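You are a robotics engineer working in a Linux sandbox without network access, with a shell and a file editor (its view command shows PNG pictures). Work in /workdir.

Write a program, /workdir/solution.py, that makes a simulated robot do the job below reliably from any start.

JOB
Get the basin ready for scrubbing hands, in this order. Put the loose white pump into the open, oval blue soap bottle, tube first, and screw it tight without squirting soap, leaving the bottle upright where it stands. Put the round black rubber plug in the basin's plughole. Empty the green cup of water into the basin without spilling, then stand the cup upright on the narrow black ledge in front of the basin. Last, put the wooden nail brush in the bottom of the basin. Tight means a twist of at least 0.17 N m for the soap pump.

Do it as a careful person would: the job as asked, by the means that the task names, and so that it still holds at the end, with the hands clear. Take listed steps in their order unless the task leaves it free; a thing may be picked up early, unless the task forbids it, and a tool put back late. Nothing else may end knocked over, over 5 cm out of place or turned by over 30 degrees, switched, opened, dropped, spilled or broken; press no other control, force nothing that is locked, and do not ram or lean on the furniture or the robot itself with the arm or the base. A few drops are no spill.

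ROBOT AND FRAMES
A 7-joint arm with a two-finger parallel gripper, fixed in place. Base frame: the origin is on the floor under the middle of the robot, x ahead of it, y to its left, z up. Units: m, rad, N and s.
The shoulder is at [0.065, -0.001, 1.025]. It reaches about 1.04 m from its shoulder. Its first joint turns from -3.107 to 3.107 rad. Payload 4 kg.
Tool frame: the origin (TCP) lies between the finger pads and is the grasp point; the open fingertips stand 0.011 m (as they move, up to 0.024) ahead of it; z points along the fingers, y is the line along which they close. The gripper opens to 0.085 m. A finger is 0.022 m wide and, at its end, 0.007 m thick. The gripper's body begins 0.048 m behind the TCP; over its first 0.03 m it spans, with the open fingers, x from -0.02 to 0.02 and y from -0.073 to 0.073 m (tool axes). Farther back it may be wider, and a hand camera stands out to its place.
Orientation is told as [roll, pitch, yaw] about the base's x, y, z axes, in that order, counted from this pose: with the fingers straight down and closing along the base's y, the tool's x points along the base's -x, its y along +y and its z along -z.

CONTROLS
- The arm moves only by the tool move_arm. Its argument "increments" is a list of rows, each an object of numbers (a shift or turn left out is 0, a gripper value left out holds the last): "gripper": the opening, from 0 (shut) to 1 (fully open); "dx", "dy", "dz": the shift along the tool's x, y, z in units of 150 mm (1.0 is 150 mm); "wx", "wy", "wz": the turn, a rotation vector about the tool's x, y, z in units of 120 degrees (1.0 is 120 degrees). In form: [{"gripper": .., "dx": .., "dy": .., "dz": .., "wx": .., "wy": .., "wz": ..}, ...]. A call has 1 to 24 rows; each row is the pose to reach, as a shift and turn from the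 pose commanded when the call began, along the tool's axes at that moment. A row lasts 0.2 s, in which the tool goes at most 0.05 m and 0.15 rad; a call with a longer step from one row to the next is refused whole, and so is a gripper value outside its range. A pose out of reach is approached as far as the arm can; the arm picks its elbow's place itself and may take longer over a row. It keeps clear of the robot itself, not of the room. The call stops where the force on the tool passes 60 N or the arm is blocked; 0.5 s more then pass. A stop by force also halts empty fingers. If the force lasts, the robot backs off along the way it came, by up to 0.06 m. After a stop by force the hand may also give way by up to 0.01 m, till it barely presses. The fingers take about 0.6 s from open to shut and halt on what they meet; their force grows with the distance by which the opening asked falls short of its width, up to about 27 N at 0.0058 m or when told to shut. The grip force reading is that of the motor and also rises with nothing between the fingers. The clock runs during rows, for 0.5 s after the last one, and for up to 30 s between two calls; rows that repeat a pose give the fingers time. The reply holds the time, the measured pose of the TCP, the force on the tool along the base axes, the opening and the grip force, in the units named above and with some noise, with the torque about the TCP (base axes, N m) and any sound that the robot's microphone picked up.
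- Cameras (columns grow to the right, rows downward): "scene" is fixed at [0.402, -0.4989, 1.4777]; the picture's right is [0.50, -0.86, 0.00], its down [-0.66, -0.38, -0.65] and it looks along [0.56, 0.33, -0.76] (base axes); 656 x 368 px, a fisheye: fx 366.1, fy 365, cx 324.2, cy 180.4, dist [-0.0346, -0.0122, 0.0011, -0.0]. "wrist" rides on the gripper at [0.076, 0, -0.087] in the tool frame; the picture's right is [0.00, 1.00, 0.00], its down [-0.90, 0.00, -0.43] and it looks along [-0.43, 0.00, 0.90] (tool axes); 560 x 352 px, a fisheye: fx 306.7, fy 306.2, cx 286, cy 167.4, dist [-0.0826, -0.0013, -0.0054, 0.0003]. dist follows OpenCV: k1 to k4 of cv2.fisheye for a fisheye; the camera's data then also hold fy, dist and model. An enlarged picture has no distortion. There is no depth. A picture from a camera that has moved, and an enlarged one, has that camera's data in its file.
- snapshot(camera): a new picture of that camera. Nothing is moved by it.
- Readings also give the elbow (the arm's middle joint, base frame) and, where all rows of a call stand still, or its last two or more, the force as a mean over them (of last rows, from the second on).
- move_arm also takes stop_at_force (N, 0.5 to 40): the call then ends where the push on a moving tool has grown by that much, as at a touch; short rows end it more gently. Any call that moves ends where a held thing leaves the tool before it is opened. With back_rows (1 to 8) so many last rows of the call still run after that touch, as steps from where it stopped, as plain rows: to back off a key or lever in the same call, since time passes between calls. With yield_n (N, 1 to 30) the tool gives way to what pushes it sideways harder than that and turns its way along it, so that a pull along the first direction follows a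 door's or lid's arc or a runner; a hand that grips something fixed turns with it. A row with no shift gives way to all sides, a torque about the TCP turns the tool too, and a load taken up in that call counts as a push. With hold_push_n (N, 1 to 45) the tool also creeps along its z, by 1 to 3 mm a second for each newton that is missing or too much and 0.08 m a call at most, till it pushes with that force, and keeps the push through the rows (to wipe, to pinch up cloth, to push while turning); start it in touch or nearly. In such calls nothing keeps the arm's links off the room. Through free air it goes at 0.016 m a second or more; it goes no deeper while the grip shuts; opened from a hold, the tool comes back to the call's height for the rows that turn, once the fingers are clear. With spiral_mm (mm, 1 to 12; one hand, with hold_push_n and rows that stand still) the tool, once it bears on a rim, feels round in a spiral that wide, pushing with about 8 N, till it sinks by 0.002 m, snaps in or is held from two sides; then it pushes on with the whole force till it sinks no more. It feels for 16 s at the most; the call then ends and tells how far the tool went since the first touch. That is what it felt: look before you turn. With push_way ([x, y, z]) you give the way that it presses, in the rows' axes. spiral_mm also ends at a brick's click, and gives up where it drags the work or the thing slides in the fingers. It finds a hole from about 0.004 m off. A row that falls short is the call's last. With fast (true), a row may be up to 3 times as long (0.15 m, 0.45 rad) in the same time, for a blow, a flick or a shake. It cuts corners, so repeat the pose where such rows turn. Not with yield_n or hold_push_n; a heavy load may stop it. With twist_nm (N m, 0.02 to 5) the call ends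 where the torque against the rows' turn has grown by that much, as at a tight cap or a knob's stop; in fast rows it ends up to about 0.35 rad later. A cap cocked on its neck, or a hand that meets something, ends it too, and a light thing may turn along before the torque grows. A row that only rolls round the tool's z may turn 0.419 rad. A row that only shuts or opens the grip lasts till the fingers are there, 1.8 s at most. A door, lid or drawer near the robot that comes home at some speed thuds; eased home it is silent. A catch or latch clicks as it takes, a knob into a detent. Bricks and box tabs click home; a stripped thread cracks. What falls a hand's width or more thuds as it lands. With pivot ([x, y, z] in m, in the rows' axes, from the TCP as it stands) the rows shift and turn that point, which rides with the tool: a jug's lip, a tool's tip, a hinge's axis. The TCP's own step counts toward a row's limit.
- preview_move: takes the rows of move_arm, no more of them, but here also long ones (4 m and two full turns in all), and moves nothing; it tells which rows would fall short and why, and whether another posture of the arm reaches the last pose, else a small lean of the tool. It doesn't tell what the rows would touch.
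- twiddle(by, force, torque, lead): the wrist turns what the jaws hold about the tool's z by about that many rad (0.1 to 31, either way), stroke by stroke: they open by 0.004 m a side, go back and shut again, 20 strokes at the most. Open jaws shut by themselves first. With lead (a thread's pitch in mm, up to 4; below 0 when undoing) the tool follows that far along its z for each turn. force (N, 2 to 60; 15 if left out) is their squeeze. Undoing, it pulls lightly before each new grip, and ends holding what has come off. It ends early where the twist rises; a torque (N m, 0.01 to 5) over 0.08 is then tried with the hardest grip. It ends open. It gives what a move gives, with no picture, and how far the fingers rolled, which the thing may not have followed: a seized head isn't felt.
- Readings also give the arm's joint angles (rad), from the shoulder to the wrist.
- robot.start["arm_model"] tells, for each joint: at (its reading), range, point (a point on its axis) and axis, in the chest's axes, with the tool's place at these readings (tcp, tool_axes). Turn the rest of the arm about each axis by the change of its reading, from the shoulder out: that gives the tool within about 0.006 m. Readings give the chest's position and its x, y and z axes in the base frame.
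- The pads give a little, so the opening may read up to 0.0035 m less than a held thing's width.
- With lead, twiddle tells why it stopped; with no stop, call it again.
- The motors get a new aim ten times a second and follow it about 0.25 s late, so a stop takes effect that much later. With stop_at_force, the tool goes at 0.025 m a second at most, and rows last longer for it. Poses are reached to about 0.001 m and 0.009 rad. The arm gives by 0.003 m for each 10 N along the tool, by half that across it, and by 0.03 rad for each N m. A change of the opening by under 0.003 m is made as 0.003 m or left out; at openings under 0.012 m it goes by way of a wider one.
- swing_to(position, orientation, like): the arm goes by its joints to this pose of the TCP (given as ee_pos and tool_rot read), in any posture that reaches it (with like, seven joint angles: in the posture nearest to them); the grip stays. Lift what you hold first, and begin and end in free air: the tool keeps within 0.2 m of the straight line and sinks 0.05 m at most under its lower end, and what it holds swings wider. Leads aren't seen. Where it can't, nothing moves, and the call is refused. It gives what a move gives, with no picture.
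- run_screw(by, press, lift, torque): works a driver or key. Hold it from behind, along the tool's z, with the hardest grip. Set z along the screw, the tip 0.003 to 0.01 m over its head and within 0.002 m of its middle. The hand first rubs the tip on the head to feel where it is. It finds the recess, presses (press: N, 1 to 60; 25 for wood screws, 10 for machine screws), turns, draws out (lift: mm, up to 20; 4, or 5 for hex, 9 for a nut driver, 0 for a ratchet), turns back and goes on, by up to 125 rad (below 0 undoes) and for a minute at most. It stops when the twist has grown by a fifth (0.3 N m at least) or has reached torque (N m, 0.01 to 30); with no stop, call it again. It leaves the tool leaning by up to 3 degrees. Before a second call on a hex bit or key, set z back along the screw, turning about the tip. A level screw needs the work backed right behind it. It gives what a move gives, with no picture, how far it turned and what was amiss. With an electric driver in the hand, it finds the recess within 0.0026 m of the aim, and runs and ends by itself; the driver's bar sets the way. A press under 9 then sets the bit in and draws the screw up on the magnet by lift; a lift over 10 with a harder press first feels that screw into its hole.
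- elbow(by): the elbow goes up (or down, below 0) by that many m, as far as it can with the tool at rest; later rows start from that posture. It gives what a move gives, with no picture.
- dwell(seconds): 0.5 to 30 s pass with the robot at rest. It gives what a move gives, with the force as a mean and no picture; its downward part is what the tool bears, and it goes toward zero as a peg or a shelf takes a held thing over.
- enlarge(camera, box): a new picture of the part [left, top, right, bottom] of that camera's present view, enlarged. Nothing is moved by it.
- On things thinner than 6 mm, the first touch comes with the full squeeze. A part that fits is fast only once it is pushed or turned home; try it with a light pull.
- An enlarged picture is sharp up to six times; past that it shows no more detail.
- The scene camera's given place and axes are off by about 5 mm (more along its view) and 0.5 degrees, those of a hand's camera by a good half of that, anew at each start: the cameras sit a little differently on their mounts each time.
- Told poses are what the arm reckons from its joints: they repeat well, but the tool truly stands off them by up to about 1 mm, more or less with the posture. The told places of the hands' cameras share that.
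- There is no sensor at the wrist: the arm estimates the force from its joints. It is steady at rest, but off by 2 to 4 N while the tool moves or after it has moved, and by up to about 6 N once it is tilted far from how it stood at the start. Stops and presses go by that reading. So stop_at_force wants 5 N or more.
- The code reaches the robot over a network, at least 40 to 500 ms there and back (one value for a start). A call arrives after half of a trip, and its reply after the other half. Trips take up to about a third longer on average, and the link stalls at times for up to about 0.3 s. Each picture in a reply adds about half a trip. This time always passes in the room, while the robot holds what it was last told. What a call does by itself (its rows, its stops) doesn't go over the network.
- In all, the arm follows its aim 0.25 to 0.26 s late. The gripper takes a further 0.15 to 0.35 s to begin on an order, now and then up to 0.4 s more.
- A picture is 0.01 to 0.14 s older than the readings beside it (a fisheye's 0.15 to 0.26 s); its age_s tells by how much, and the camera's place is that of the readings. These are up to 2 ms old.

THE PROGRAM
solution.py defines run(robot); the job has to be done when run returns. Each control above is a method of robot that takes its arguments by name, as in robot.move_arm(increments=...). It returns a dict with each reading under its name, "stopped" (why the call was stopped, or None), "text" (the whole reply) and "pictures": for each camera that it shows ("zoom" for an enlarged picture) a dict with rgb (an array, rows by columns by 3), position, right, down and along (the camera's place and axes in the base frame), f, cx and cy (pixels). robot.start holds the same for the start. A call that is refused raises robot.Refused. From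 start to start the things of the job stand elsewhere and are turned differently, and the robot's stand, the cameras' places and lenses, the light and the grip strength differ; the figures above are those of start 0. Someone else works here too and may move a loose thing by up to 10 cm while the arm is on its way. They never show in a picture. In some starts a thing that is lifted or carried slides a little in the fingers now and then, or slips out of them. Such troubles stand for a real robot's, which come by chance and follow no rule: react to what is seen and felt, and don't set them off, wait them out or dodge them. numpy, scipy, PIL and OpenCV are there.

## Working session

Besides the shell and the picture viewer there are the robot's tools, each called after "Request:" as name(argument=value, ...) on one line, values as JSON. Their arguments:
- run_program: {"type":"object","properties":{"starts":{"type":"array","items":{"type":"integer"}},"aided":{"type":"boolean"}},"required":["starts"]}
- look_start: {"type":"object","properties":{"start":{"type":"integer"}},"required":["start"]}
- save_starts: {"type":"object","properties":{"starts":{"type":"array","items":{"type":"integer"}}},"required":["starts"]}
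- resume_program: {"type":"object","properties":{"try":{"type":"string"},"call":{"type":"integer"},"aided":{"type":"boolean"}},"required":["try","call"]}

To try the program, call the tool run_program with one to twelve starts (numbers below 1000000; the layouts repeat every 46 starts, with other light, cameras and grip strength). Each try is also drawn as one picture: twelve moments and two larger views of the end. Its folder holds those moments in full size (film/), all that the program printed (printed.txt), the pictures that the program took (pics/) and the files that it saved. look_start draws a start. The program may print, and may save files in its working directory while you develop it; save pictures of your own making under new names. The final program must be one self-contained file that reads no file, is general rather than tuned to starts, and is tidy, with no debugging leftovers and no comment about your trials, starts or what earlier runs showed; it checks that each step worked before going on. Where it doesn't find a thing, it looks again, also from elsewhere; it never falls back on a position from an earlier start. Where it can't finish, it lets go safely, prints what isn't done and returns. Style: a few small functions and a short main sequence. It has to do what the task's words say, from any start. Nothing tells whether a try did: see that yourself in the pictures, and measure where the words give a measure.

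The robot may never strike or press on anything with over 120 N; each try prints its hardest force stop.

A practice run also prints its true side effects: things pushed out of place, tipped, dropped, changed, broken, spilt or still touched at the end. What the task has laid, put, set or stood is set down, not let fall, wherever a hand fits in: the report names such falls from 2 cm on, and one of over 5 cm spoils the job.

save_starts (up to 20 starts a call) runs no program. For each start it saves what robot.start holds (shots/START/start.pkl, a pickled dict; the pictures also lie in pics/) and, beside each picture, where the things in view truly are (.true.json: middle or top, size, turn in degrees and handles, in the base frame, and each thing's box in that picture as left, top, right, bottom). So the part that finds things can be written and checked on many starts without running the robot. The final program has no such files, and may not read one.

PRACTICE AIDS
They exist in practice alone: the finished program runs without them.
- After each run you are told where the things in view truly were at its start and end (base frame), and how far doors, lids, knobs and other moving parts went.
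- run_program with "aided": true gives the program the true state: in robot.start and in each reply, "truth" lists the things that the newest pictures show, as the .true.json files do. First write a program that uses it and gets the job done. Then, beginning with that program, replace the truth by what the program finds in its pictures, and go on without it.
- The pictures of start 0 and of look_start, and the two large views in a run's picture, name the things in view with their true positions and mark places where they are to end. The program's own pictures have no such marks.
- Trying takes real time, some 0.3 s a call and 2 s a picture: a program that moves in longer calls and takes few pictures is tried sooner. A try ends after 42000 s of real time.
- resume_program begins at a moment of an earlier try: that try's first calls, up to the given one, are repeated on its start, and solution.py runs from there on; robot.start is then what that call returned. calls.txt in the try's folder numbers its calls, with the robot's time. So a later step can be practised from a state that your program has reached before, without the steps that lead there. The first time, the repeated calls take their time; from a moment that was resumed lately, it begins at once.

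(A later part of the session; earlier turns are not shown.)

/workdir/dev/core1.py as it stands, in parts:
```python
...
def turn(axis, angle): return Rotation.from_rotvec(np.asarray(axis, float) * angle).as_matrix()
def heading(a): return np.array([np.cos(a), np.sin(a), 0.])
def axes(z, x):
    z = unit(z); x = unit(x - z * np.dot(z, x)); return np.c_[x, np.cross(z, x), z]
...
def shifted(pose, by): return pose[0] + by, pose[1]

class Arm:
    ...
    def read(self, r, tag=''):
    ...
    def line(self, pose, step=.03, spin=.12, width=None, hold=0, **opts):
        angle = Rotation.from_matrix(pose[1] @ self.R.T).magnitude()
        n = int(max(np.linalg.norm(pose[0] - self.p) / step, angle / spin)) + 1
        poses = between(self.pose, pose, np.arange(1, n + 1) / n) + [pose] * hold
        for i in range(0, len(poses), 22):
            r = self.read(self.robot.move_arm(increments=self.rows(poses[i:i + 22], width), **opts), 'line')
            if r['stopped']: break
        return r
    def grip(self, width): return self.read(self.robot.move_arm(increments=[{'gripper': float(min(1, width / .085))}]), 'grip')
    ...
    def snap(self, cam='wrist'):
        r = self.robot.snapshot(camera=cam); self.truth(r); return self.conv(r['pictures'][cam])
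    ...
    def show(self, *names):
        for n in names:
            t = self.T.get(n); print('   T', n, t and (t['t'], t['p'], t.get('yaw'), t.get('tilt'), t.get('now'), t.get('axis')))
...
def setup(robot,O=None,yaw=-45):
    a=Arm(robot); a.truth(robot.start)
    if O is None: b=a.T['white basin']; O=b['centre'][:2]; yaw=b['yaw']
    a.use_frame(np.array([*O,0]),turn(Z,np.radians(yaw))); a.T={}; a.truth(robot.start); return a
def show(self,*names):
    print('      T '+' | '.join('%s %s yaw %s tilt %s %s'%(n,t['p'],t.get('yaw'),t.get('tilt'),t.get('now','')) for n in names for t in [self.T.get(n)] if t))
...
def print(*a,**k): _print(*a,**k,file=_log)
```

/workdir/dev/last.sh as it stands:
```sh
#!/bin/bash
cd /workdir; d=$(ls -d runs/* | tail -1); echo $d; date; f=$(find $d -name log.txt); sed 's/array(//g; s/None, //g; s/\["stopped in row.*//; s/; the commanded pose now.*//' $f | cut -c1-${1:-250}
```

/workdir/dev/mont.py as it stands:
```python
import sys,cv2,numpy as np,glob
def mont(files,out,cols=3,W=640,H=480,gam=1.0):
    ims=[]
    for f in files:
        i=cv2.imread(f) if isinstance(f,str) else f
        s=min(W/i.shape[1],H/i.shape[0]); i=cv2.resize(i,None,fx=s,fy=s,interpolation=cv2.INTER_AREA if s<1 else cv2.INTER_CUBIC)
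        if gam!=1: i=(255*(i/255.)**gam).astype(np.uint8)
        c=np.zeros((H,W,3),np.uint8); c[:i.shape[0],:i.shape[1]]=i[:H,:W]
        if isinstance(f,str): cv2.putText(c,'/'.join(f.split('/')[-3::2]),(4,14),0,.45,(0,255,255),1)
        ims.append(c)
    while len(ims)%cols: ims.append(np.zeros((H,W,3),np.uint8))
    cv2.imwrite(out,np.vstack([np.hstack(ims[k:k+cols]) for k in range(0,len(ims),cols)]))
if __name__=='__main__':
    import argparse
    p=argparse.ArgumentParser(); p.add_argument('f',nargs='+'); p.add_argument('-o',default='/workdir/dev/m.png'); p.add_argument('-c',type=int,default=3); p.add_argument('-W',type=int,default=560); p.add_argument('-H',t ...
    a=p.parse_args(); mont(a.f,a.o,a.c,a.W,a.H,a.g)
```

Request:
resume_program(try="runs/012_start1", call=98, aided=true)

```text
start 1: the program ran to its end; ended at 194 s after 9 calls; force stops 0; side effects: soap bottle/cap is still touched; picture: runs/014_start1/film.png
truly, at the start (base frame, m): blue soap bottle middle [0.254, 0.334, 0.805], turned -51.0 degrees; rubber basin plug middle [0.39, 0.233, 0.763], turned -177.0 degrees; plughole top [0.419, 0.514, 0.772], turned -45.0 degrees; plastic cup middle [0.598, -0.011, 0.794], turned 35.0 degrees; white basin middle [0.421, 0.52, 0.808], turned -45.0 degrees; basin ledge top [0.249, 0.348, 0.744], turned -45.0 degrees; nail brush middle [0.153, 0.439, 0.761], turned -49.0 degrees; basin top [0.421, 0.52, 0.78], turned -45.0 degrees; soap pump head middle [0.328, 0.243, 0.755], slid to -0.0 (shut 0.0, open 0.011); soap pump middle [0.3, 0.32, 0.758], turned 26.0 degrees
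truly, at the end (base frame, m): blue soap bottle middle [0.248, 0.324, 0.809], turned -175.0 degrees; rubber basin plug middle [0.39, 0.233, 0.763], turned -177.0 degrees; plughole top [0.419, 0.514, 0.772], turned -45.0 degrees; plastic cup middle [0.598, -0.011, 0.794], turned 35.0 degrees; white basin middle [0.421, 0.52, 0.808], turned -45.0 degrees; basin ledge top [0.249, 0.348, 0.744], turned -45.0 degrees; nail brush middle [0.153, 0.439, 0.761], turned -49.0 degrees; basin top [0.421, 0.52, 0.78], turned -45.0 degrees; soap pump head middle [0.253, 0.345, 0.897], slid to -0.0 (shut 0.0, open 0.011); soap pump middle [0.249, 0.325, 0.817], turned -128.0 degrees; tap knob middle [0.497, 0.59, 1.034], turned to 0.0 degrees (shut 0.0, open 90.0)
truly, parts that move: soap pump head slides from 0 (shut) to 11 (open) mm: -0 at the start, -0 to -0 on the way, -0 at the end; tap knob turns from 0 (shut) to 90 (open) degrees: 0 at the start, 0 to 0 on the way, 0 at the end
```

View /workdir/start0/pics/000_scene.png

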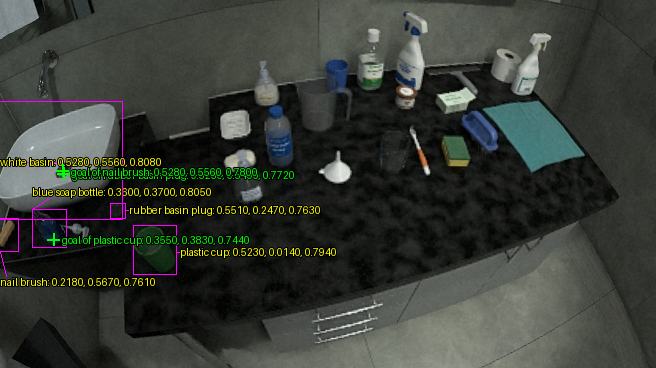

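```bash
cd /workdir && dev/last.sh; ls runs/014_start1/pics | tail; python3 dev/mont.py $(ls runs/014_start1/pics/*.png | tail -5) -c 3 -g .7
```

```text
runs/014_start1
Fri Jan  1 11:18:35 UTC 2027
      T soap pump [ 0.0141 -0.2432  0.813 ] yaw -129.0 tilt 0  | blue soap bottle [ 0.0141 -0.2432  0.805 ] yaw -175.0 tilt 0 
dw t 164.9 p [ 0.0139 -0.2427  0.8733] q [ 1.33  0.44  0.4   1.96 -0.24  0.78  1.67] F [ 0.4 -0.7 11.9] M [-0.16 -0.    0.21] w 0.0283 26.4  
      T soap pump [ 0.0141 -0.2432  0.813 ] yaw -129.0 tilt 0  | blue soap bottle [ 0.0141 -0.2432  0.805 ] yaw -175.0 tilt 0 
dw t 190.8 p [ 0.0138 -0.2427  0.8733] q [ 1.33  0.44  0.4   1.96 -0.24  0.78  1.67] F [ 0.4 -0.6 11.7] M [-0.13  0.02  0.2 ] w 0.0283 26.7  
      T soap pump [ 0.0141 -0.2432  0.813 ] yaw -129.0 tilt 0  | blue soap bottle [ 0.0141 -0.2432  0.805 ] yaw -175.0 tilt 0 
grip t 192.8 p [ 0.014  -0.243   0.8727] q [ 1.33  0.44  0.4   1.96 -0.24  0.78  1.67] F [-0.1  1.8 -1.1] M [-0.15  0.08  0.06] w 0.0403 0.1  
      T soap pump [ 0.0148 -0.2496  0.813 ] yaw -128.0 tilt 1  | blue soap bottle [ 0.0148 -0.2496  0.805 ] yaw -174.0 tilt 1 
line t 193.9 p [ 0.0138 -0.2444  0.8785] q [ 1.34  0.43  0.4   1.95 -0.23  0.81  1.65] F [-0.3 -0.3 -1.1] M [-0.04 -0.05  0.18] w 0.0403 0.0  
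      T soap pump [ 0.0163 -0.2595  0.817 ] yaw -128.0 tilt 13  | blue soap bottle [ 0.0163 -0.2609  0.809 ] yaw -175.0 tilt 13 
125_wrist.json
125_wrist.png
128_wrist.json
128_wrist.png
131_wrist.json
131_wrist.png
133_wrist.json
133_wrist.png
135_wrist.json
135_wrist.png
```

View /workdir/dev/m.png

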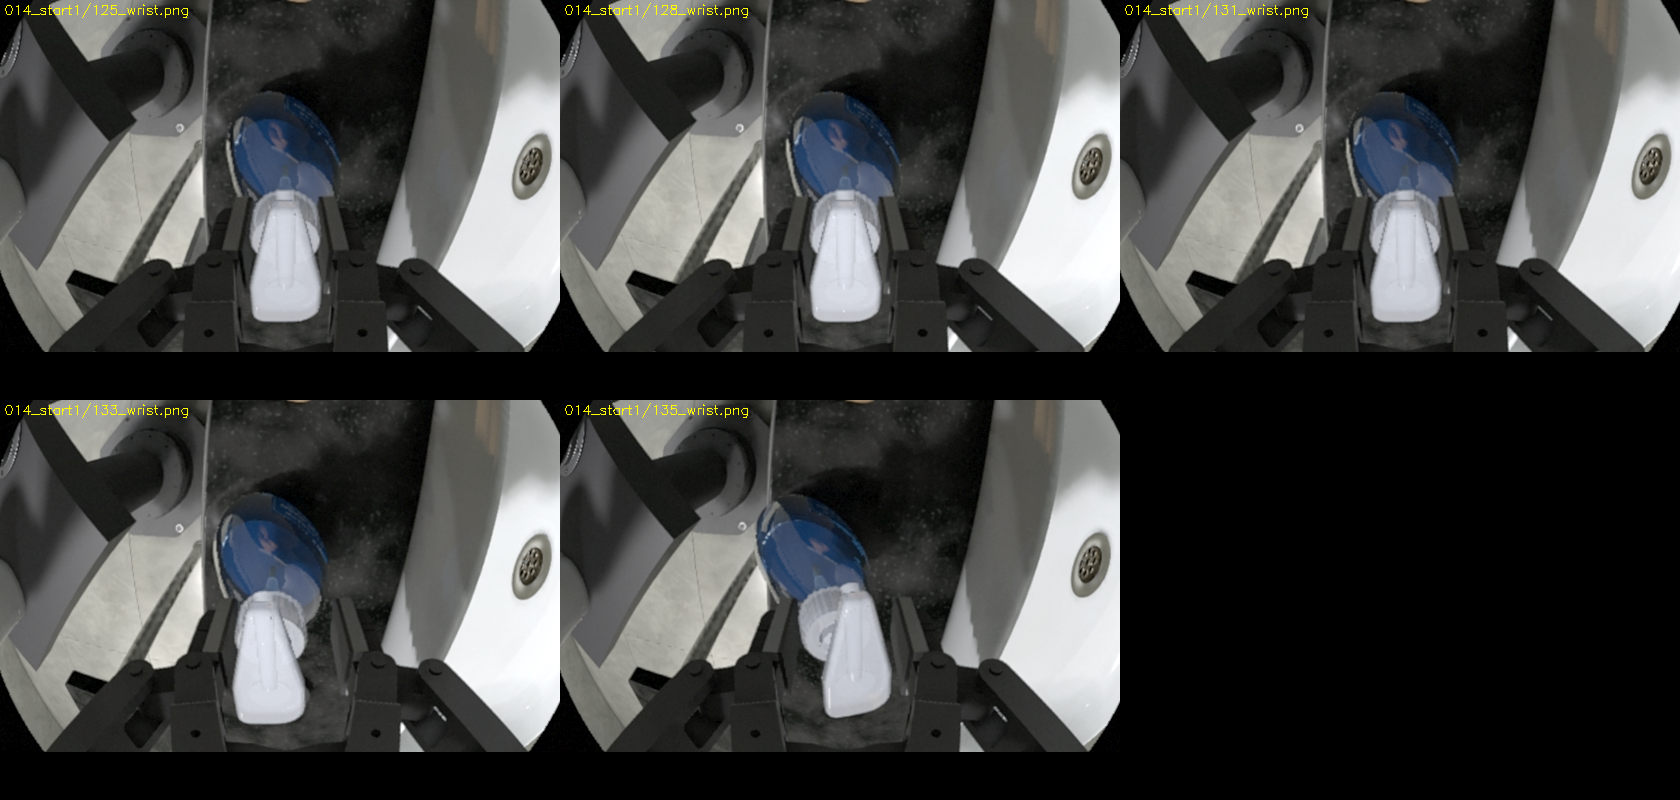

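```bash
cd /workdir && ls runs; cat runs/009_start1/calls.txt | cut -c1-90 | awk 'NR<=200' | grep -v snapshot | tail -45; cut -c1-200 runs/008_start1/printed.txt | tail -32
```

```text
002_start1
005_start1
006_start1
007_start1
008_start1
009_start1
010_start1
011_start1
012_start1
013_start1
013_start10
013_start11
013_start12
013_start2
013_start3
013_start4
013_start5
013_start6
013_start7
013_start8
013_start9
014_start1
28 36.4 s enlarge
29 37.7 s move_arm
31 39.6 s move_arm
32 50.2 s swing_to
34 52.1 s move_arm
35 53.4 s move_arm
37 55.5 s move_arm
39 58.6 s move_arm
41 60.7 s move_arm
43 62.8 s move_arm
45 64.4 s move_arm
47 65.9 s move_arm
48 69.0 s move_arm
49 72.0 s move_arm
50 73.5 s move_arm
51 75.6 s move_arm
53 77.7 s move_arm
55 79.8 s move_arm
57 82.0 s move_arm
59 84.1 s move_arm
61 86.0 s move_arm
63 87.5 s move_arm
64 90.6 s move_arm
65 93.7 s move_arm
66 95.3 s move_arm
67 97.0 s move_arm
69 100.0 s move_arm
71 102.2 s move_arm
73 104.2 s move_arm
75 106.7 s move_arm
77 108.6 s move_arm
79 110.0 s move_arm
80 113.1 s move_arm
81 116.2 s move_arm
82 117.7 s move_arm
83 119.6 s move_arm
85 121.7 s move_arm
87 123.8 s move_arm
89 125.9 s move_arm
91 128.0 s move_arm
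93 130.0 s move_arm
95 131.6 s move_arm
96 134.7 s move_arm
97 137.8 s move_arm
98 139.2 s move_arm
   T soap pump (None, array([ 0.0127, -0.2503,  0.844 ]), -174.0, 0, None, None)
   T soap pump head (None, array([ 0.0064, -0.2454,  0.926 ]), None, None, -0.0, [0.0, 0.0, -1.0])
   T blue soap bottle (None, array([ 0.0134, -0.2496,  0.805 ]), -51.0, 0, None, None)
off [ 0.0008 -0.0004  0.0156]
line t 24.6 p [ 0.0226 -0.2437  0.8918] q [ 0.7   0.82  0.2   1.56 -0.65  1.57 -0.41] F [0.4 0.4 1. ] M [0.09 0.05 0.26] w 0.0275 26.8  
   T soap pump (None, array([ 0.0127, -0.2503,  0.834 ]), -174.0, 0, None, None)
   T soap pump head (None, array([ 0.0064, -0.2454,  0.917 ]), None, None, -0.0, [0.0, 0.0, -1.0])
   T blue soap bottle (None, array([ 0.0134, -0.2496,  0.805 ]), -51.0, 0, None, None)
line t 26.3 p [ 0.0228 -0.2435  0.8857] q [ 0.7   0.83  0.19  1.56 -0.65  1.56 -0.4 ] F [ 0.3 -0.1 -0.3] M [0.04 0.02 0.05] w 0.0275 26.8 stopped in row 4: the force on the tool changed by as much as 
   T soap pump (None, array([ 0.0134, -0.2496,  0.829 ]), -174.0, 0, None, None)
   T soap pump head (None, array([ 0.0071, -0.2447,  0.911 ]), None, None, -0.0, [0.0, 0.0, -1.0])
   T blue soap bottle (None, array([ 0.0134, -0.2496,  0.805 ]), -51.0, 0, None, None)
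line t 29.1 p [ 0.0257 -0.2487  0.8763] q [ 0.6   0.72  0.24  1.89 -0.9   1.32 -0.41] F [-0.3  0.3  0.4] M [-0.1  -0.11  0.02] w 0.0275 27.2  
   T soap pump (None, array([ 0.0141, -0.2503,  0.819 ]), 159.0, 0, None, None)
   T soap pump head (None, array([ 0.0106, -0.2425,  0.902 ]), None, None, -0.0, [0.0, 0.0, -1.0])
   T blue soap bottle (None, array([ 0.0134, -0.251 ,  0.805 ]), -51.0, 0, None, None)
line t 31.6 p [ 0.0245 -0.2534  0.8739] q [ 0.53  0.61  0.25  2.24 -1.25  1.1  -0.31] F [ 2.1 -0.3  6.2] M [ 0.08  0.57 -0.02] w 0.0275 26.7  
   T soap pump (None, array([ 0.0134, -0.2496,  0.817 ]), 134.0, 1, None, None)
   T soap pump head (None, array([ 0.0127, -0.2418,  0.899 ]), None, None, -0.0, [0.01, 0.0, -1.0])
   T blue soap bottle (None, array([ 0.0134, -0.2496,  0.805 ]), -55.0, 1, None, None)
line t 33.9 p [ 0.0245 -0.2567  0.8739] q [ 0.55  0.55  0.25  2.54 -1.73  0.99 -0.11] F [4.7 0.8 3.7] M [-0.03  0.4  -0.03] w 0.0275 26.8  ['out of reach, approached as far as the arm can: row 7 (row 
   T soap pump (None, array([ 0.0156, -0.2489,  0.817 ]), 112.0, 1, None, None)
   T soap pump head (None, array([ 0.0177, -0.2411,  0.899 ]), None, None, -0.0, [0.01, 0.0, -1.0])
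   T blue soap bottle (None, array([ 0.0156, -0.2489,  0.805 ]), -57.0, 1, None, None)
grip t 36.0 p [ 0.0235 -0.2565  0.8738] q [ 0.38  0.54  0.02  2.53 -1.76  0.88 -0.08] F [ 3.4  0.7 -0.5] M [0.07 0.37 0.31] w 0.05 0.0  
   T soap pump (None, array([ 0.0156, -0.2489,  0.817 ]), 112.0, 0, None, None)
   T soap pump head (None, array([ 0.0184, -0.2404,  0.899 ]), None, None, -0.0, [0.0, 0.0, -1.0])
   T blue soap bottle (None, array([ 0.0156, -0.2489,  0.805 ]), -56.0, 0, None, None)
line t 37.7 p [ 0.0709 -0.2953  0.9221] q [ 0.11  0.34  0.01  2.51 -1.32  0.92 -0.37] F [ 2.5  0.8 -0.4] M [-0.07  0.3   0.12] w 0.05 0.1  
   T soap pump (None, array([ 0.0156, -0.2489,  0.817 ]), 112.0, 0, None, None)
   T soap pump head (None, array([ 0.0184, -0.2404,  0.899 ]), None, None, -0.0, [0.0, 0.0, -1.0])
   T blue soap bottle (None, array([ 0.0156, -0.2489,  0.805 ]), -56.0, 0, None, None)
```

```bash
cd /workdir && cat > dev/e7.py <<'E'
PUMP=('soap pump','blue soap bottle','soap pump head')
def run(robot):
    a=setup(robot,(.421,.520))
    c=a.snap(); a.show(*PUMP)
    ctr=a.T['soap pump']['p']+.047*Z
    az=a.T['soap pump']['a']-np.pi/2
    R=axes(-Z,heading(az)*np.sign(heading(az)@a.R[:,0]))
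    a.line((ctr+Z*.08,R),hold=1,width=.05)
    a.line((ctr+Z*.036,R),hold=1); a.grip(0); c=a.snap(); a.show(*PUMP); w=a.width
    a.grip(w+.0035)
    a.line(a.pose,hold=6,hold_push_n=10); c=a.snap(); a.show(*PUMP)
    a.line(a.pose,hold=6,hold_push_n=28); c=a.snap(); a.show(*PUMP)
    a.grip(0); c=a.snap(); a.show(*PUMP)
    for k in range(8):
        r=a.line((a.p,turn(Z,-np.pi/6)@a.R),spin=.05,hold_push_n=28,twist_nm=.2); c=a.snap(); a.show(*PUMP)
    a.grip(w+.004); c=a.snap(); a.show(*PUMP)
    a.line(shifted(a.pose,Z*.003),hold=1); c=a.snap(); a.show(*PUMP)
    a.grip(.05); a.line(shifted(a.pose,Z*.05)); c=a.snap(); a.show(*PUMP)
E
cat dev/core1.py dev/e7.py > solution.py
```

```text
(no output)
```

Request:
resume_program(try="runs/009_start1", call=66, aided=true)

```text
start 1: the program ran to its end; ended at 140 s after 35 calls; force stops 0; side effects: none; picture: runs/015_start1/film.png
truly, at the start (base frame, m): blue soap bottle middle [0.254, 0.334, 0.805], turned -51.0 degrees; rubber basin plug middle [0.39, 0.233, 0.763], turned -177.0 degrees; plughole top [0.419, 0.514, 0.772], turned -45.0 degrees; plastic cup middle [0.598, -0.011, 0.794], turned 35.0 degrees; white basin middle [0.421, 0.52, 0.808], turned -45.0 degrees; basin ledge top [0.249, 0.348, 0.744], turned -45.0 degrees; nail brush middle [0.153, 0.439, 0.761], turned -49.0 degrees; basin top [0.421, 0.52, 0.78], turned -45.0 degrees; soap pump head middle [0.328, 0.243, 0.755], slid to -0.0 (shut 0.0, open 0.011); soap pump middle [0.3, 0.32, 0.758], turned 26.0 degrees
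truly, at the end (base frame, m): blue soap bottle middle [0.257, 0.342, 0.805], turned -166.0 degrees; rubber basin plug middle [0.39, 0.233, 0.763], turned -177.0 degrees; plughole top [0.419, 0.514, 0.772], turned -45.0 degrees; plastic cup middle [0.598, -0.011, 0.794], turned 35.0 degrees; white basin middle [0.421, 0.52, 0.808], turned -45.0 degrees; basin ledge top [0.249, 0.348, 0.744], turned -45.0 degrees; nail brush middle [0.153, 0.439, 0.761], turned -49.0 degrees; basin top [0.421, 0.52, 0.78], turned -45.0 degrees; soap pump head middle [0.25, 0.337, 0.895], slid to -0.0 (shut 0.0, open 0.011); soap pump middle [0.257, 0.342, 0.813], turned -59.0 degrees; tap knob middle [0.497, 0.59, 1.034], turned to 0.0 degrees (shut 0.0, open 90.0)
truly, parts that move: soap pump head slides from 0 (shut) to 11 (open) mm: -0 at the start, -0 to 0.6 on the way, -0 at the end; tap knob turns from 0 (shut) to 90 (open) degrees: 0 at the start, 0 to 0 on the way, 0 at the end
```

```bash
cd /workdir && dev/last.sh 230 | sed 's/q \[[^]]*\]//; s/blue soap bottle/B/; s/soap pump head \[[^]]*\] yaw None tilt None/H/'
```

```text
runs/015_start1
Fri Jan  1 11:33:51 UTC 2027
      T soap pump [ 0.0156 -0.2475  0.814 ] yaw 112.0 tilt 0  | B [ 0.0156 -0.2475  0.805 ] yaw -150.0 tilt 0  | H -0.0
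line t 97.0 p [ 0.0151 -0.2475  0.9411]  F [-0.7  0.8  0.7] M [-0.12 -0.01  0.05] w 0.0504 0.2  
line t 98.2 p [ 0.0157 -0.2478  0.8968]  F [-0.3  0.3  0.6] M [-0.06 -0.06  0.24] w 0.0504 0.0  
grip t 100.0 p [ 0.0157 -0.2478  0.8971]  F [-0.   0.1  0.8] M [-0.06 -0.05  0.25] w 0.0212 27.1  
      T soap pump [ 0.0156 -0.2475  0.814 ] yaw 112.0 tilt 0  | B [ 0.0156 -0.2475  0.805 ] yaw -150.0 tilt 0  | H -0.0
grip t 101.5 p [ 0.0157 -0.2478  0.8971]  F [-0.2  0.4  0.5] M [-0.06 -0.05  0.23] w 0.0248 0.0  
line t 103.6 p [ 0.0154 -0.2473  0.8942]  F [ 0.1 -1.2 10.4] M [-0.21  0.01  0.11] w 0.0252 0.9  
      T soap pump [ 0.0156 -0.2475  0.814 ] yaw 112.0 tilt 0  | B [ 0.0156 -0.2475  0.805 ] yaw -150.0 tilt 0  | H -0.0
line t 106.6 p [ 0.0154 -0.2473  0.894 ]  F [-0.1 -5.9 30.4] M [-0.27 -0.16  0.2 ] w 0.0239 5.6  
      T soap pump [ 0.0156 -0.2475  0.814 ] yaw 112.0 tilt 0  | B [ 0.0156 -0.2475  0.805 ] yaw -150.0 tilt 0  | H -0.0
grip t 108.1 p [ 0.0155 -0.247   0.8943]  F [ 2.8 -3.5 29.9] M [-0.47 -0.01  0.17] w 0.0212 26.9  
      T soap pump [ 0.0156 -0.2475  0.814 ] yaw 112.0 tilt 0  | B [ 0.0156 -0.2475  0.805 ] yaw -150.0 tilt 0  | H 0.0005
line t 112.0 p [ 0.0159 -0.2471  0.8941]  F [ 2.4 -5.2 30. ] M [0.04 0.04 0.3 ] w 0.0212 26.4  
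      T soap pump [ 0.0156 -0.2475  0.814 ] yaw 83.0 tilt 0  | B [ 0.0156 -0.2475  0.805 ] yaw -151.0 tilt 0  | H 0.0005
line t 115.1 p [ 0.0158 -0.2473  0.8939]  F [ 1.3 -5.6 27.3] M [-0.31 -0.07 -0.05] w 0.0212 26.7  
      T soap pump [ 0.0156 -0.2475  0.814 ] yaw 53.0 tilt 0  | B [ 0.0156 -0.2475  0.805 ] yaw -151.0 tilt 0  | H 0.0005
line t 116.4 p [ 0.0159 -0.2477  0.8942]  F [-0.1 -0.4  3.3] M [-0.17 -0.01  0.03] w 0.0212 27.0 stopped in row 2: the torque grew by the amount asked; the commanded pose is now the mea
      T soap pump [ 0.0148 -0.2482  0.814 ] yaw 51.0 tilt 0  | B [ 0.0148 -0.2482  0.805 ] yaw -150.0 tilt 0  | H 0.0001
line t 117.9 p [ 0.0143 -0.2471  0.8943]  F [-1.  -0.6  2.9] M [-0.01 -0.1   0.11] w 0.0212 27.1 stopped in row 4: the torque grew by the amount asked; the commanded pose is now the mea
      T soap pump [ 0.0134 -0.2468  0.814 ] yaw 47.0 tilt 0  | B [ 0.0134 -0.2468  0.805 ] yaw -154.0 tilt 0  | H 0.0001
line t 121.0 p [ 0.0123 -0.2454  0.8944]  F [0.2 0.1 3.4] M [-0.23 -0.04  0.15] w 0.0212 26.6 stopped in row 7: the torque grew by the amount asked; the commanded pose is now the measur
      T soap pump [ 0.012  -0.2454  0.814 ] yaw 31.0 tilt 0  | B [ 0.012  -0.2454  0.805 ] yaw -159.0 tilt 0  | H 0.0001
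line t 125.3 p [ 0.0103 -0.2432  0.8934]  F [-3.  -3.6 27.1] M [-0.47 -0.23  0.26] w 0.0212 27.0  
      T soap pump [ 0.0092 -0.2425  0.814 ] yaw 1.0 tilt 0  | B [ 0.0092 -0.2425  0.805 ] yaw -164.0 tilt 0  | H 0.0005
line t 128.3 p [ 0.01   -0.2433  0.8932]  F [-2.7 -2.5 28. ] M [-0.57 -0.15  0.21] w 0.0212 26.3  
      T soap pump [ 0.0092 -0.2425  0.813 ] yaw -29.0 tilt 0  | B [ 0.0092 -0.2425  0.805 ] yaw -165.0 tilt 0  | H 0.0006
line t 131.4 p [ 0.0098 -0.2432  0.8931]  F [-5.2 -3.8 30.2] M [-0.4  -0.06  0.08] w 0.0212 26.7  
      T soap pump [ 0.0099 -0.2418  0.813 ] yaw -59.0 tilt 0  | B [ 0.0099 -0.2418  0.805 ] yaw -165.0 tilt 0  | H 0.0006
grip t 134.2 p [ 0.0096 -0.2427  0.8937]  F [ 0.4 -0.1  1. ] M [0.06 0.06 0.13] w 0.0248 0.1  
      T soap pump [ 0.0099 -0.2418  0.813 ] yaw -59.0 tilt 0  | B [ 0.0099 -0.2418  0.805 ] yaw -165.0 tilt 0  | H -0.0
line t 136.5 p [ 0.0107 -0.2428  0.8897]  F [-2.5  0.9 12. ] M [0.19 0.18 0.06] w 0.0367 2.1  
      T soap pump [ 0.0106 -0.2425  0.813 ] yaw -59.0 tilt 0  | B [ 0.0106 -0.2425  0.805 ] yaw -165.0 tilt 0  | H -0.0
grip t 138.9 p [ 0.0106 -0.2431  0.8937]  F [-1.7 -0.1 -0.7] M [ 0.06 -0.09  0.02] w 0.05 0.1  
line t 140.0 p [ 0.012  -0.2444  0.9337]  F [-0.7  0.8  0.1] M [-0.13  0.02  0.02] w 0.05 0.1  
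      T soap pump [ 0.0099 -0.2418  0.813 ] yaw -59.0 tilt 0  | B [ 0.0099 -0.2418  0.805 ] yaw -166.0 tilt 0  | H -0.0
```

```bash
cd /workdir && tail -12 runs/015_start1/calls.txt | head -6; cat > dev/e7.py <<'E'
PUMP=('soap pump','blue soap bottle','soap pump head')
def run(robot):
    a=setup(robot,(.421,.520))
    c=a.snap(); a.show(*PUMP)
    for k in range(3):
        r=a.line((a.p,turn(Z,-np.pi/6)@a.R),spin=.1,hold_push_n=28); c=a.snap(); a.show(*PUMP)
    a.read(robot.dwell(seconds=1),'dw');a.read(robot.dwell(seconds=3),'dw')
    a.line(a.pose,hold=5,hold_push_n=1); c=a.snap(); a.show(*PUMP)
    a.read(robot.dwell(seconds=1),'dw')
    for k in range(2):
        a.line((a.p,turn(Z,np.pi/6)@a.R),spin=.1); c=a.snap(); a.show(*PUMP)
    a.grip(.03); c=a.snap(); a.show(*PUMP)
    a.line(shifted(a.pose,Z*.05)); c=a.snap(); a.show(*PUMP)
E
cat dev/core1.py dev/e7.py > solution.py
cat > dev/l.sh <<'E'
#!/bin/bash
/workdir/dev/last.sh ${1:-230} | sed 's/blue soap bottle/B/; s/soap pump head \[[^]]*\] yaw None tilt None/H/; s/rubber basin plug/plug/; s/soap pump/P/; s/\[ */[/g; s/  */ /g; s/\([[ -]\)0\./\1./g'
E
chmod +x dev/l.sh
```

```text
90 125.4 s snapshot
91 128.3 s move_arm
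92 128.5 s snapshot
93 131.4 s move_arm
94 131.6 s snapshot
95 134.2 s move_arm
```

Request:
resume_program(try="runs/015_start1", call=94, aided=true)

```text
start 1: the program ran to its end; ended at 154 s after 20 calls; force stops 0; side effects: none; picture: runs/016_start1/film.png
truly, at the start (base frame, m): blue soap bottle middle [0.254, 0.334, 0.805], turned -51.0 degrees; rubber basin plug middle [0.39, 0.233, 0.763], turned -177.0 degrees; plughole top [0.419, 0.514, 0.772], turned -45.0 degrees; plastic cup middle [0.598, -0.011, 0.794], turned 35.0 degrees; white basin middle [0.421, 0.52, 0.808], turned -45.0 degrees; basin ledge top [0.249, 0.348, 0.744], turned -45.0 degrees; nail brush middle [0.153, 0.439, 0.761], turned -49.0 degrees; basin top [0.421, 0.52, 0.78], turned -45.0 degrees; soap pump head middle [0.328, 0.243, 0.755], slid to -0.0 (shut 0.0, open 0.011); soap pump middle [0.3, 0.32, 0.758], turned 26.0 degrees
truly, at the end (base frame, m): blue soap bottle middle [0.258, 0.338, 0.805], turned -130.0 degrees; rubber basin plug middle [0.39, 0.233, 0.763], turned -177.0 degrees; plughole top [0.419, 0.514, 0.772], turned -45.0 degrees; plastic cup middle [0.598, -0.011, 0.794], turned 35.0 degrees; white basin middle [0.421, 0.52, 0.808], turned -45.0 degrees; basin ledge top [0.249, 0.348, 0.744], turned -45.0 degrees; nail brush middle [0.153, 0.439, 0.761], turned -49.0 degrees; basin top [0.421, 0.52, 0.78], turned -45.0 degrees; soap pump head middle [0.249, 0.338, 0.895], slid to -0.0 (shut 0.0, open 0.011); soap pump middle [0.258, 0.338, 0.813], turned -89.0 degrees; tap knob middle [0.497, 0.59, 1.034], turned to 0.0 degrees (shut 0.0, open 90.0)
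truly, parts that move: soap pump head slides from 0 (shut) to 11 (open) mm: -0 at the start, -0 to 0.6 on the way, -0 at the end; tap knob turns from 0 (shut) to 90 (open) degrees: 0 at the start, 0 to 0 on the way, 0 at the end
```

```bash
cd /workdir && dev/l.sh | sed 's/q \[[^]]*\]//'
```

```text
runs/016_start1
Fri Jan 1 11:38:53 UTC 2027
 T P [.0099 -.2418 .813 ] yaw -59.0 tilt 0 | B [.0099 -.2418 .805 ] yaw -165.0 tilt 0 | H .0006
line t 133.7 p [.0092 -.2428 .8927]  F [-5.9 -2.9 27.2] M [-.35 -.11 .13] w .0212 27.4 
 T P [.0099 -.2418 .813 ] yaw -89.0 tilt 0 | B [.0099 -.2418 .805 ] yaw -166.0 tilt 0 | H .0006
line t 135.8 p [.0116 -.2403 .8927]  F [-3. 2.4 26. ] M [-.59 .05 .12] w .0212 26.8 
 T P [.012 -.2397 .813 ] yaw -119.0 tilt 0 | B [.012 -.2397 .805 ] yaw -174.0 tilt 0 | H .0005
line t 137.9 p [.014 -.2427 .8926]  F [2.9 -2.8 28.4] M [-.44 .06 .29] w .0212 26.8 
 T P [.0148 -.2425 .813 ] yaw -149.0 tilt 0 | B [.0148 -.2425 .805 ] yaw 170.0 tilt 0 | H .0006
dw t 139.8 p [.0139 -.2426 .8926]  F [1.6 -3.1 28.7] M [-.42 .01 .24] w .0212 26.9 
dw t 143.5 p [.0139 -.2425 .8926]  F [1.5 -3. 28.7] M [-.41 .01 .17] w .0212 27.1 
line t 145.4 p [.0125 -.2443 .8932]  F [.5 1.3 2.1] M [.08 .01 .19] w .0212 26.9 
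 T P [.0134 -.244 .813 ] yaw -149.0 tilt 0 | B [.0134 -.244 .805 ] yaw 170.0 tilt 0 | H .0001
dw t 147.4 p [.0124 -.2444 .8932]  F [.4 1.3 2. ] M [.07 .03 .18] w .0212 26.9 
line t 149.3 p [.0122 -.2449 .8931]  F [-.6 1.3 .8] M [-.01 .05 .18] w .0212 26.1 
 T P [.0127 -.2447 .813 ] yaw -119.0 tilt 0 | B [.0127 -.2447 .805 ] yaw -160.0 tilt 0 | H -.0
line t 151.4 p [.0122 -.2447 .8931]  F [-1. -.1 .2] M [-.06 -.13 .12] w .0212 26.5 
 T P [.0127 -.2447 .813 ] yaw -89.0 tilt 0 | B [.0134 -.244 .805 ] yaw -130.0 tilt 0 | H -.0
grip t 152.8 p [.0122 -.2447 .8932]  F [-.8 -.1 .3] M [-.05 -.12 .12] w .03 .0 
 T P [.0134 -.244 .813 ] yaw -89.0 tilt 0 | B [.0134 -.244 .805 ] yaw -130.0 tilt 0 | H -.0
line t 154.1 p [.0123 -.2449 .9437]  F [.5 .6 .1] M [-.23 -. .17] w .0296 .0 
 T P [.0134 -.244 .813 ] yaw -89.0 tilt 0 | B [.0134 -.244 .805 ] yaw -130.0 tilt 0 | H -.0
```

```bash
cd /workdir && cat > dev/e7.py <<'E'
PUMP=('soap pump','blue soap bottle','soap pump head')
def run(robot):
    a=setup(robot,(.421,.520))
    for P in (12,18,24,30,37,45):
        M=[]
        for k in range(7):
            r=a.line((a.p,turn(Z,-np.pi/18*(3 if k<2 and P==12 else 1)*(1 if P in(12,24,37) or k<7 else -1))@a.R),spin=.05,hold_push_n=P); M.append(a.moment[2])
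        print('P',P,np.round(M,2),np.mean(M[2:]).round(3)); c=a.snap(); a.show(*PUMP)
        a.line(a.pose,hold=5,hold_push_n=1); M=[]
        for k in range(7):
            a.line((a.p,turn(Z,np.pi/18)@a.R),spin=.05); M.append(a.moment[2])
        print('P back',np.round(M,2),np.mean(M).round(3)); c=a.snap(); a.show(*PUMP)
        a.line(a.pose,hold=5,hold_push_n=P)
E
cat dev/core1.py dev/e7.py > solution.py
```

```text
(no output)
```

Request:
resume_program(try="runs/015_start1", call=94, aided=true)

```text
start 1: the program ran to its end; ended at 283 s after 108 calls; force stops 0; side effects: soap bottle/cap is still touched; soap head is still touched; picture: runs/017_start1/film.png
truly, at the start (base frame, m): blue soap bottle middle [0.254, 0.334, 0.805], turned -51.0 degrees; rubber basin plug middle [0.39, 0.233, 0.763], turned -177.0 degrees; plughole top [0.419, 0.514, 0.772], turned -45.0 degrees; plastic cup middle [0.598, -0.011, 0.794], turned 35.0 degrees; white basin middle [0.421, 0.52, 0.808], turned -45.0 degrees; basin ledge top [0.249, 0.348, 0.744], turned -45.0 degrees; nail brush middle [0.153, 0.439, 0.761], turned -49.0 degrees; basin top [0.421, 0.52, 0.78], turned -45.0 degrees; soap pump head middle [0.328, 0.243, 0.755], slid to -0.0 (shut 0.0, open 0.011); soap pump middle [0.3, 0.32, 0.758], turned 26.0 degrees
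truly, at the end (base frame, m): blue soap bottle middle [0.258, 0.339, 0.805], turned -129.0 degrees; rubber basin plug middle [0.39, 0.233, 0.763], turned -177.0 degrees; plughole top [0.419, 0.514, 0.772], turned -45.0 degrees; plastic cup middle [0.598, -0.011, 0.794], turned 35.0 degrees; white basin middle [0.421, 0.52, 0.808], turned -45.0 degrees; basin ledge top [0.249, 0.348, 0.744], turned -45.0 degrees; nail brush middle [0.153, 0.439, 0.761], turned -49.0 degrees; basin top [0.421, 0.52, 0.78], turned -45.0 degrees; soap pump head middle [0.25, 0.34, 0.894], slid to 0.0007 (shut 0.0, open 0.011); soap pump middle [0.258, 0.339, 0.812], turned -97.0 degrees; tap knob middle [0.497, 0.59, 1.034], turned to 0.0 degrees (shut 0.0, open 90.0)
truly, parts that move: soap pump head slides from 0 (shut) to 11 (open) mm: -0 at the start, -0 to 0.7 on the way, 0.7 at the end; tap knob turns from 0 (shut) to 90 (open) degrees: 0 at the start, 0 to 0 on the way, 0 at the end
```

```bash
cd /workdir && dev/l.sh | grep -v '^line' ; dev/l.sh 400| grep '^line' | grep -v '[0-9] *$' | tail -5
```

```text
runs/017_start1
Fri Jan 1 11:43:14 UTC 2027
P 12 [.16 .04 .26 .16 .14 .1 .25] .182
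 T P [.0141 -.2447 .813 ] yaw -169.0 tilt 0 | B [.0141 -.2447 .805 ] yaw 145.0 tilt 0 | H .0003
P back [-.05 .21 .09 .15 .15 .18 .12] .121
 T P [.0134 -.244 .813 ] yaw -99.0 tilt 0 | B [.0134 -.244 .805 ] yaw -145.0 tilt 0 | H .0001
P 18 [.26 .44 .29 .47 .24 .27 .39] .332
 T P [.0134 -.244 .813 ] yaw -168.0 tilt 0 | B [.0134 -.244 .805 ] yaw 153.0 tilt 0 | H .0004
P back [.13 .08 -.03 .15 .02 .19 .15] .099
 T P [.0134 -.244 .813 ] yaw -99.0 tilt 0 | B [.0134 -.244 .805 ] yaw -137.0 tilt 0 | H .0001
P 24 [.31 .48 .52 .35 .41 .45 .33] .412
 T P [.0134 -.2425 .813 ] yaw -168.0 tilt 0 | B [.0134 -.2425 .805 ] yaw 158.0 tilt 0 | H .0005
P back [.1 .02 .03 .03 .19 .08 .21] .094
 T P [.0127 -.2432 .813 ] yaw -98.0 tilt 0 | B [.0127 -.2432 .805 ] yaw -133.0 tilt 0 | H -.0
P 30 [.54 .37 .4 .45 .4 .43 .38] .412
 T P [.0134 -.2411 .812 ] yaw -167.0 tilt 0 | B [.0134 -.2411 .805 ] yaw 161.0 tilt 0 | H .0006
P back [.02 .08 .19 .24 . .19 .1 ] .117
 T P [.0127 -.2432 .813 ] yaw -98.0 tilt 0 | B [.0127 -.2432 .805 ] yaw -130.0 tilt 0 | H .0001
P 37 [.52 .48 .39 .52 .49 .54 .61] .51
 T P [.0141 -.2404 .812 ] yaw -167.0 tilt 0 | B [.0141 -.2404 .805 ] yaw 161.0 tilt 0 | H .0006
P back [.16 -.05 .24 .11 .07 .09 .14] .109
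 T P [.0127 -.2432 .813 ] yaw -98.0 tilt 0 | B [.0127 -.2432 .805 ] yaw -129.0 tilt 0 | H -.0
P 45 [.6 .53 .68 .75 .58 .37 .58] .592
 T P [.0141 -.239 .812 ] yaw -166.0 tilt 0 | B [.0141 -.239 .805 ] yaw 162.0 tilt 0 | H .0006
P back [.16 .03 .08 .04 .24 .09 .28] .131
 T P [.0127 -.2432 .813 ] yaw -97.0 tilt 0 | B [.0127 -.2432 .805 ] yaw -129.0 tilt 0 | H -.0
```

```bash
cd /workdir && grep -n "24\.[0-9] s" runs/008_start1/calls.txt; cat > dev/e7.py <<'E'
PUMP=('soap pump','blue soap bottle')
def run(robot):
    a=setup(robot,(.421,.520))
    R=a.R; way=(R.T@-Z).tolist()
    for spiral in (0,5):
      for d,az in ((.0008,0),(.0014,0),(.0014,90),(.002,180),(.003,270),(.003,0),(.004,90)):
        c=a.snap(); off=a.T['soap pump']['p']+.047*Z-a.p
        neck=a.T['blue soap bottle']['p']+.061*Z
        goal=neck+d*heading(np.radians(az))+.013*Z-off
        a.line((goal,R),hold=2); a.line((goal,R),hold=2)
        print('== spiral',spiral,d,az); c=a.snap(); a.show(*PUMP)
        if spiral: a.line(a.pose,hold=3,hold_push_n=6,push_way=way,spiral_mm=spiral)
        else: a.line(a.pose,hold=8,hold_push_n=5,push_way=way)
        print('==',a.p,a.force,a.reply['t'],a.reply['stopped'],a.reply['text'][:200].split('\n')[0])
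        c=a.snap(); a.show(*PUMP)
        a.line(shifted(a.pose,.018*Z),step=.008)
E
cat dev/core1.py dev/e7.py > solution.py
```

```text
14:14 24.6 s move_arm
15:15 24.8 s snapshot
```

Request:
resume_program(try="runs/008_start1", call=14, aided=true)

```text
start 1: the program ran to its end; ended at 188 s after 98 calls; force stops 0; side effects: soap bottle was pushed out of place; soap bottle/cap is still touched; picture: runs/018_start1/film.png
truly, at the start (base frame, m): blue soap bottle middle [0.254, 0.334, 0.805], turned -51.0 degrees; rubber basin plug middle [0.39, 0.233, 0.763], turned -177.0 degrees; plughole top [0.419, 0.514, 0.772], turned -45.0 degrees; plastic cup middle [0.598, -0.011, 0.794], turned 35.0 degrees; white basin middle [0.421, 0.52, 0.808], turned -45.0 degrees; basin ledge top [0.249, 0.348, 0.744], turned -45.0 degrees; nail brush middle [0.153, 0.439, 0.761], turned -49.0 degrees; basin top [0.421, 0.52, 0.78], turned -45.0 degrees; soap pump head middle [0.328, 0.243, 0.755], slid to -0.0 (shut 0.0, open 0.011); soap pump middle [0.3, 0.32, 0.758], turned 26.0 degrees
truly, at the end (base frame, m): blue soap bottle middle [0.273, 0.332, 0.825], turned -50.0 degrees; rubber basin plug middle [0.39, 0.233, 0.763], turned -177.0 degrees; plughole top [0.419, 0.514, 0.772], turned -45.0 degrees; plastic cup middle [0.598, -0.011, 0.794], turned 35.0 degrees; white basin middle [0.421, 0.52, 0.808], turned -45.0 degrees; basin ledge top [0.249, 0.348, 0.744], turned -45.0 degrees; nail brush middle [0.153, 0.439, 0.761], turned -49.0 degrees; soap pump middle [0.272, 0.332, 0.837], turned -175.0 degrees; soap pump head middle [0.267, 0.342, 0.919], slid to -0.0 (shut 0.0, open 0.011)
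truly, parts that move: soap pump head slides from 0 (shut) to 11 (open) mm: -0 at the start, -0 to -0 on the way, -0 at the end; tap knob turns from 0 (shut) to 90 (open) degrees: 0 at the start, 0 to 0 on the way, 0 at the end
```

```bash
cd /workdir && dev/l.sh | grep -v '^line' ; dev/l.sh 400| grep '^line' | grep -v '[0-9] *$' | cut -c100-| tail -4
```

```text
runs/018_start1
Fri Jan 1 11:50:46 UTC 2027
== spiral 0 .0008 0
 T P [.0141 -.2489 .832 ] yaw -174.0 tilt 0 | B [.0134 -.2496 .805 ] yaw -51.0 tilt 0 
== [.0235 -.2427 .8844] [-.0707 -.495 4.5 ] 30.0 None t: 30.0
 T P [.0141 -.2489 .827 ] yaw -174.0 tilt 1 | B [.0134 -.2496 .805 ] yaw -51.0 tilt 0 
== spiral 0 .0014 0
 T P [.0148 -.2496 .833 ] yaw -174.0 tilt 0 | B [.0134 -.2496 .805 ] yaw -51.0 tilt 0 
== [.0245 -.2437 .8847] [.7778 .7778 4.5 ] 37.0 None t: 37.0
 T P [.0156 -.2503 .827 ] yaw -174.0 tilt 0 | B [.0134 -.2496 .805 ] yaw -51.0 tilt 0 
== spiral 0 .0014 90
 T P [.0134 -.2482 .832 ] yaw -174.0 tilt 0 | B [.0134 -.2496 .805 ] yaw -51.0 tilt 0 
== [.0226 -.2417 .8847] [-.7778 .2121 4. ] 44.1 None t: 44.1
 T P [.0134 -.2482 .827 ] yaw -174.0 tilt 0 | B [.0134 -.2496 .805 ] yaw -51.0 tilt 0 
== spiral 0 .002 180
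 T P [.0106 -.2496 .833 ] yaw -174.0 tilt 0 | B [.0134 -.2496 .805 ] yaw -51.0 tilt 0 
== [.0199 -.2432 .8849] [. -.2828 2.3 ] 51.1 None t: 51.1
 T P [.0106 -.2496 .828 ] yaw -174.0 tilt 0 | B [.0134 -.2496 .805 ] yaw -51.0 tilt 0 
== spiral 0 .003 270
 T P [.0134 -.2524 .833 ] yaw -175.0 tilt 0 | B [.0134 -.2496 .805 ] yaw -51.0 tilt 0 
== [.0231 -.2458 .8846] [-.3536 .0707 4.1 ] 58.2 None t: 58.2
 T P [.0141 -.2517 .827 ] yaw -175.0 tilt 1 | B [.0134 -.2496 .805 ] yaw -51.0 tilt 0 
== spiral 0 .003 0
 T P [.0163 -.2496 .833 ] yaw -174.0 tilt 0 | B [.0134 -.2496 .805 ] yaw -51.0 tilt 0 
== [.026 -.243 .8848] [-.4243 .2828 3. ] 65.1 None t: 65.1
 T P [.017 -.2489 .828 ] yaw -175.0 tilt 0 | B [.0134 -.2496 .805 ] yaw -51.0 tilt 0 
== spiral 0 .004 90
 T P [.0134 -.2454 .831 ] yaw -174.0 tilt 0 | B [.0134 -.2496 .805 ] yaw -51.0 tilt 0 
== [.0228 -.2391 .8845] [.4243 -.8485 4.8 ] 72.0 None t: 72.0
 T P [.0134 -.2454 .828 ] yaw -175.0 tilt 1 | B [.0134 -.2496 .805 ] yaw -51.0 tilt 0 
== spiral 5 .0008 0
 T P [.0141 -.2503 .831 ] yaw -175.0 tilt 0 | B [.0134 -.2496 .805 ] yaw -51.0 tilt 0 
== [.0239 -.2441 .8761] [-.3536 .2121 2.5 ] 81.0 stopped in row 4: it sank and bears again, or is held from two sides; the commanded pose is now the measured one t: 81.0
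 T P [.0177 -.2482 .818 ] yaw -175.0 tilt 3 | B [.0184 -.2475 .806 ] yaw -51.0 tilt 3 
== spiral 5 .0014 0
 T P [.0141 -.2517 .852 ] yaw -174.0 tilt 1 | B [.0141 -.2517 .84 ] yaw -50.0 tilt 1 
== [.0258 -.2392 .8838] [-2.7577 -2.192 5.5 ] 104.8 None t: 104.8
 T P [.0163 -.2454 .827 ] yaw -175.0 tilt 1 | B [.0163 -.2454 .815 ] yaw -51.0 tilt 1 
== spiral 5 .0014 90
 T P [.017 -.2447 .858 ] yaw -174.0 tilt 2 | B [.0163 -.2454 .846 ] yaw -50.0 tilt 2 
== [.0328 -.2367 .8837] [-1.2021 1.9092 4.5 ] 129.1 None t: 129.1
 T P [.0233 -.2425 .827 ] yaw -176.0 tilt 0 | B [.0233 -.2425 .815 ] yaw -51.0 tilt 0 
== spiral 5 .002 180
 T P [.0212 -.2461 .858 ] yaw -175.0 tilt 2 | B [.0205 -.2454 .846 ] yaw -50.0 tilt 2 
== [.0303 -.2332 .8846] [-3.1113 -1.6971 5.1 ] 153.5 None t: 153.5
 T P [.0212 -.2404 .828 ] yaw -172.0 tilt 1 | B [.0205 -.2411 .815 ] yaw -48.0 tilt 1 
== spiral 5 .003 270
 T P [.0219 -.2425 .86 ] yaw -174.0 tilt 2 | B [.0219 -.2425 .848 ] yaw -50.0 tilt 2 
== [.0317 -.2361 .8762] [-. .2828 1.6 ] 164.6 stopped in row 4: it sank and bears again, or is held from two sides; the commanded pose is now the measured one t: 164.6
 T P [.0255 -.2404 .819 ] yaw -174.0 tilt 3 | B [.0262 -.2397 .807 ] yaw -49.0 tilt 3 
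== spiral 5 .003 0
 T P [.0247 -.2425 .852 ] yaw -174.0 tilt 2 | B [.024 -.2432 .84 ] yaw -50.0 tilt 2 
== [.0342 -.236 .8762] [-.6364 -.2121 2.3 ] 175.5 stopped in row 4: it sank and bears again, or is held from two sides; the commanded pose is now the measured one t: 175.5
 T P [.0283 -.2404 .818 ] yaw -174.0 tilt 3 | B [.0283 -.2404 .806 ] yaw -50.0 tilt 3 
== spiral 5 .004 90
 T P [.024 -.239 .852] yaw -174.0 tilt 2 | B [.0233 -.2397 .84 ] yaw -50.0 tilt 2 
== [.0345 -.2331 .8759] [-.1414 -.1414 1.5 ] 186.7 stopped in row 4: it sank and bears again, or is held from two sides; the commanded pose is now the measured one t: 186.7
 T P [.0283 -.2376 .818 ] yaw -175.0 tilt 3 | B [.0283 -.2376 .806 ] yaw -50.0 tilt 3 
73 -.06] w .0275 26.6 ['the tool went since the first touch: [.0028, .0041, .0002]']
 w .0275 26.9 stopped in row 4: it sank and bears again, or is held from two sides; the commanded pose is now the measured one ['the tool went since the first touch: [-.0008, -.0005, -.008]', 'stopped in row 4: it sank and bears again, or is held from two sides; the co
.04] w .0275 27.3 stopped in row 4: it sank and bears again, or is held from two sides; the commanded pose is now the measured one ['the tool went since the first touch: [-.0005, .0, -.008]', 'stopped in row 4: it sank and bears again, or is held from two sides; the comman
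.04] w .0275 27.5 stopped in row 4: it sank and bears again, or is held from two sides; the commanded pose is now the measured one ['the tool went since the first touch: [.0002, -.0009, -.0086]', 'stopped in row 4: it sank and bears again, or is held from two sides; the co
```

```bash
cd /workdir && cat > dev/e7.py <<'E'
PUMP=('soap pump','blue soap bottle')
def run(robot):
    a=setup(robot,(.421,.520))
    R=a.R; way=(R.T@-Z).tolist(); d,az=.003,90
    c=a.snap(); off=a.T['soap pump']['p']+.047*Z-a.p
    neck=a.T['blue soap bottle']['p']+.061*Z
    goal=neck+d*heading(np.radians(az))+.013*Z-off
    a.line((goal,R),hold=2); a.line((goal,R),hold=2)
    c=a.snap(); a.show(*PUMP)
    a.line(a.pose,hold=3,hold_push_n=6,push_way=way,spiral_mm=5)
    c=a.snap(); a.show(*PUMP)
    a.grip(.05); c=a.snap(); a.show(*PUMP)
    a.line(shifted(a.pose,-a.R[:,2]*.08)); c=a.snap(); a.show(*PUMP)
E
cat dev/core1.py dev/e7.py > solution.py
```

```text
(no output)
```

Request:
resume_program(try="runs/008_start1", call=14, aided=true)

```text
start 1: the program ran to its end; ended at 46 s after 10 calls; force stops 0; side effects: none; picture: runs/019_start1/film.png
truly, at the start (base frame, m): blue soap bottle middle [0.254, 0.334, 0.805], turned -51.0 degrees; rubber basin plug middle [0.39, 0.233, 0.763], turned -177.0 degrees; plughole top [0.419, 0.514, 0.772], turned -45.0 degrees; plastic cup middle [0.598, -0.011, 0.794], turned 35.0 degrees; white basin middle [0.421, 0.52, 0.808], turned -45.0 degrees; basin ledge top [0.249, 0.348, 0.744], turned -45.0 degrees; nail brush middle [0.153, 0.439, 0.761], turned -49.0 degrees; basin top [0.421, 0.52, 0.78], turned -45.0 degrees; soap pump head middle [0.328, 0.243, 0.755], slid to -0.0 (shut 0.0, open 0.011);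 soap pump middle [0.3, 0.32, 0.758], turned 26.0 degrees
truly, at the end (base frame, m): blue soap bottle middle [0.26, 0.332, 0.805], turned -51.0 degrees; rubber basin plug middle [0.39, 0.233, 0.763], turned -177.0 degrees; plughole top [0.419, 0.514, 0.772], turned -45.0 degrees; plastic cup middle [0.598, -0.011, 0.794], turned 35.0 degrees; white basin middle [0.421, 0.52, 0.808], turned -45.0 degrees; basin ledge top [0.249, 0.348, 0.744], turned -45.0 degrees; nail brush middle [0.153, 0.439, 0.761], turned -49.0 degrees; basin top [0.421, 0.52, 0.78], turned -45.0 degrees; soap pump head middle [0.259, 0.341, 0.899], slid to -0.0 (shut 0.0, open 0.011); soap pump middle [0.26, 0.332, 0.817], turned -177.0 degrees
truly, parts that move: soap pump head slides from 0 (shut) to 11 (open) mm: -0 at the start, -0 to -0 on the way, -0 at the end
```

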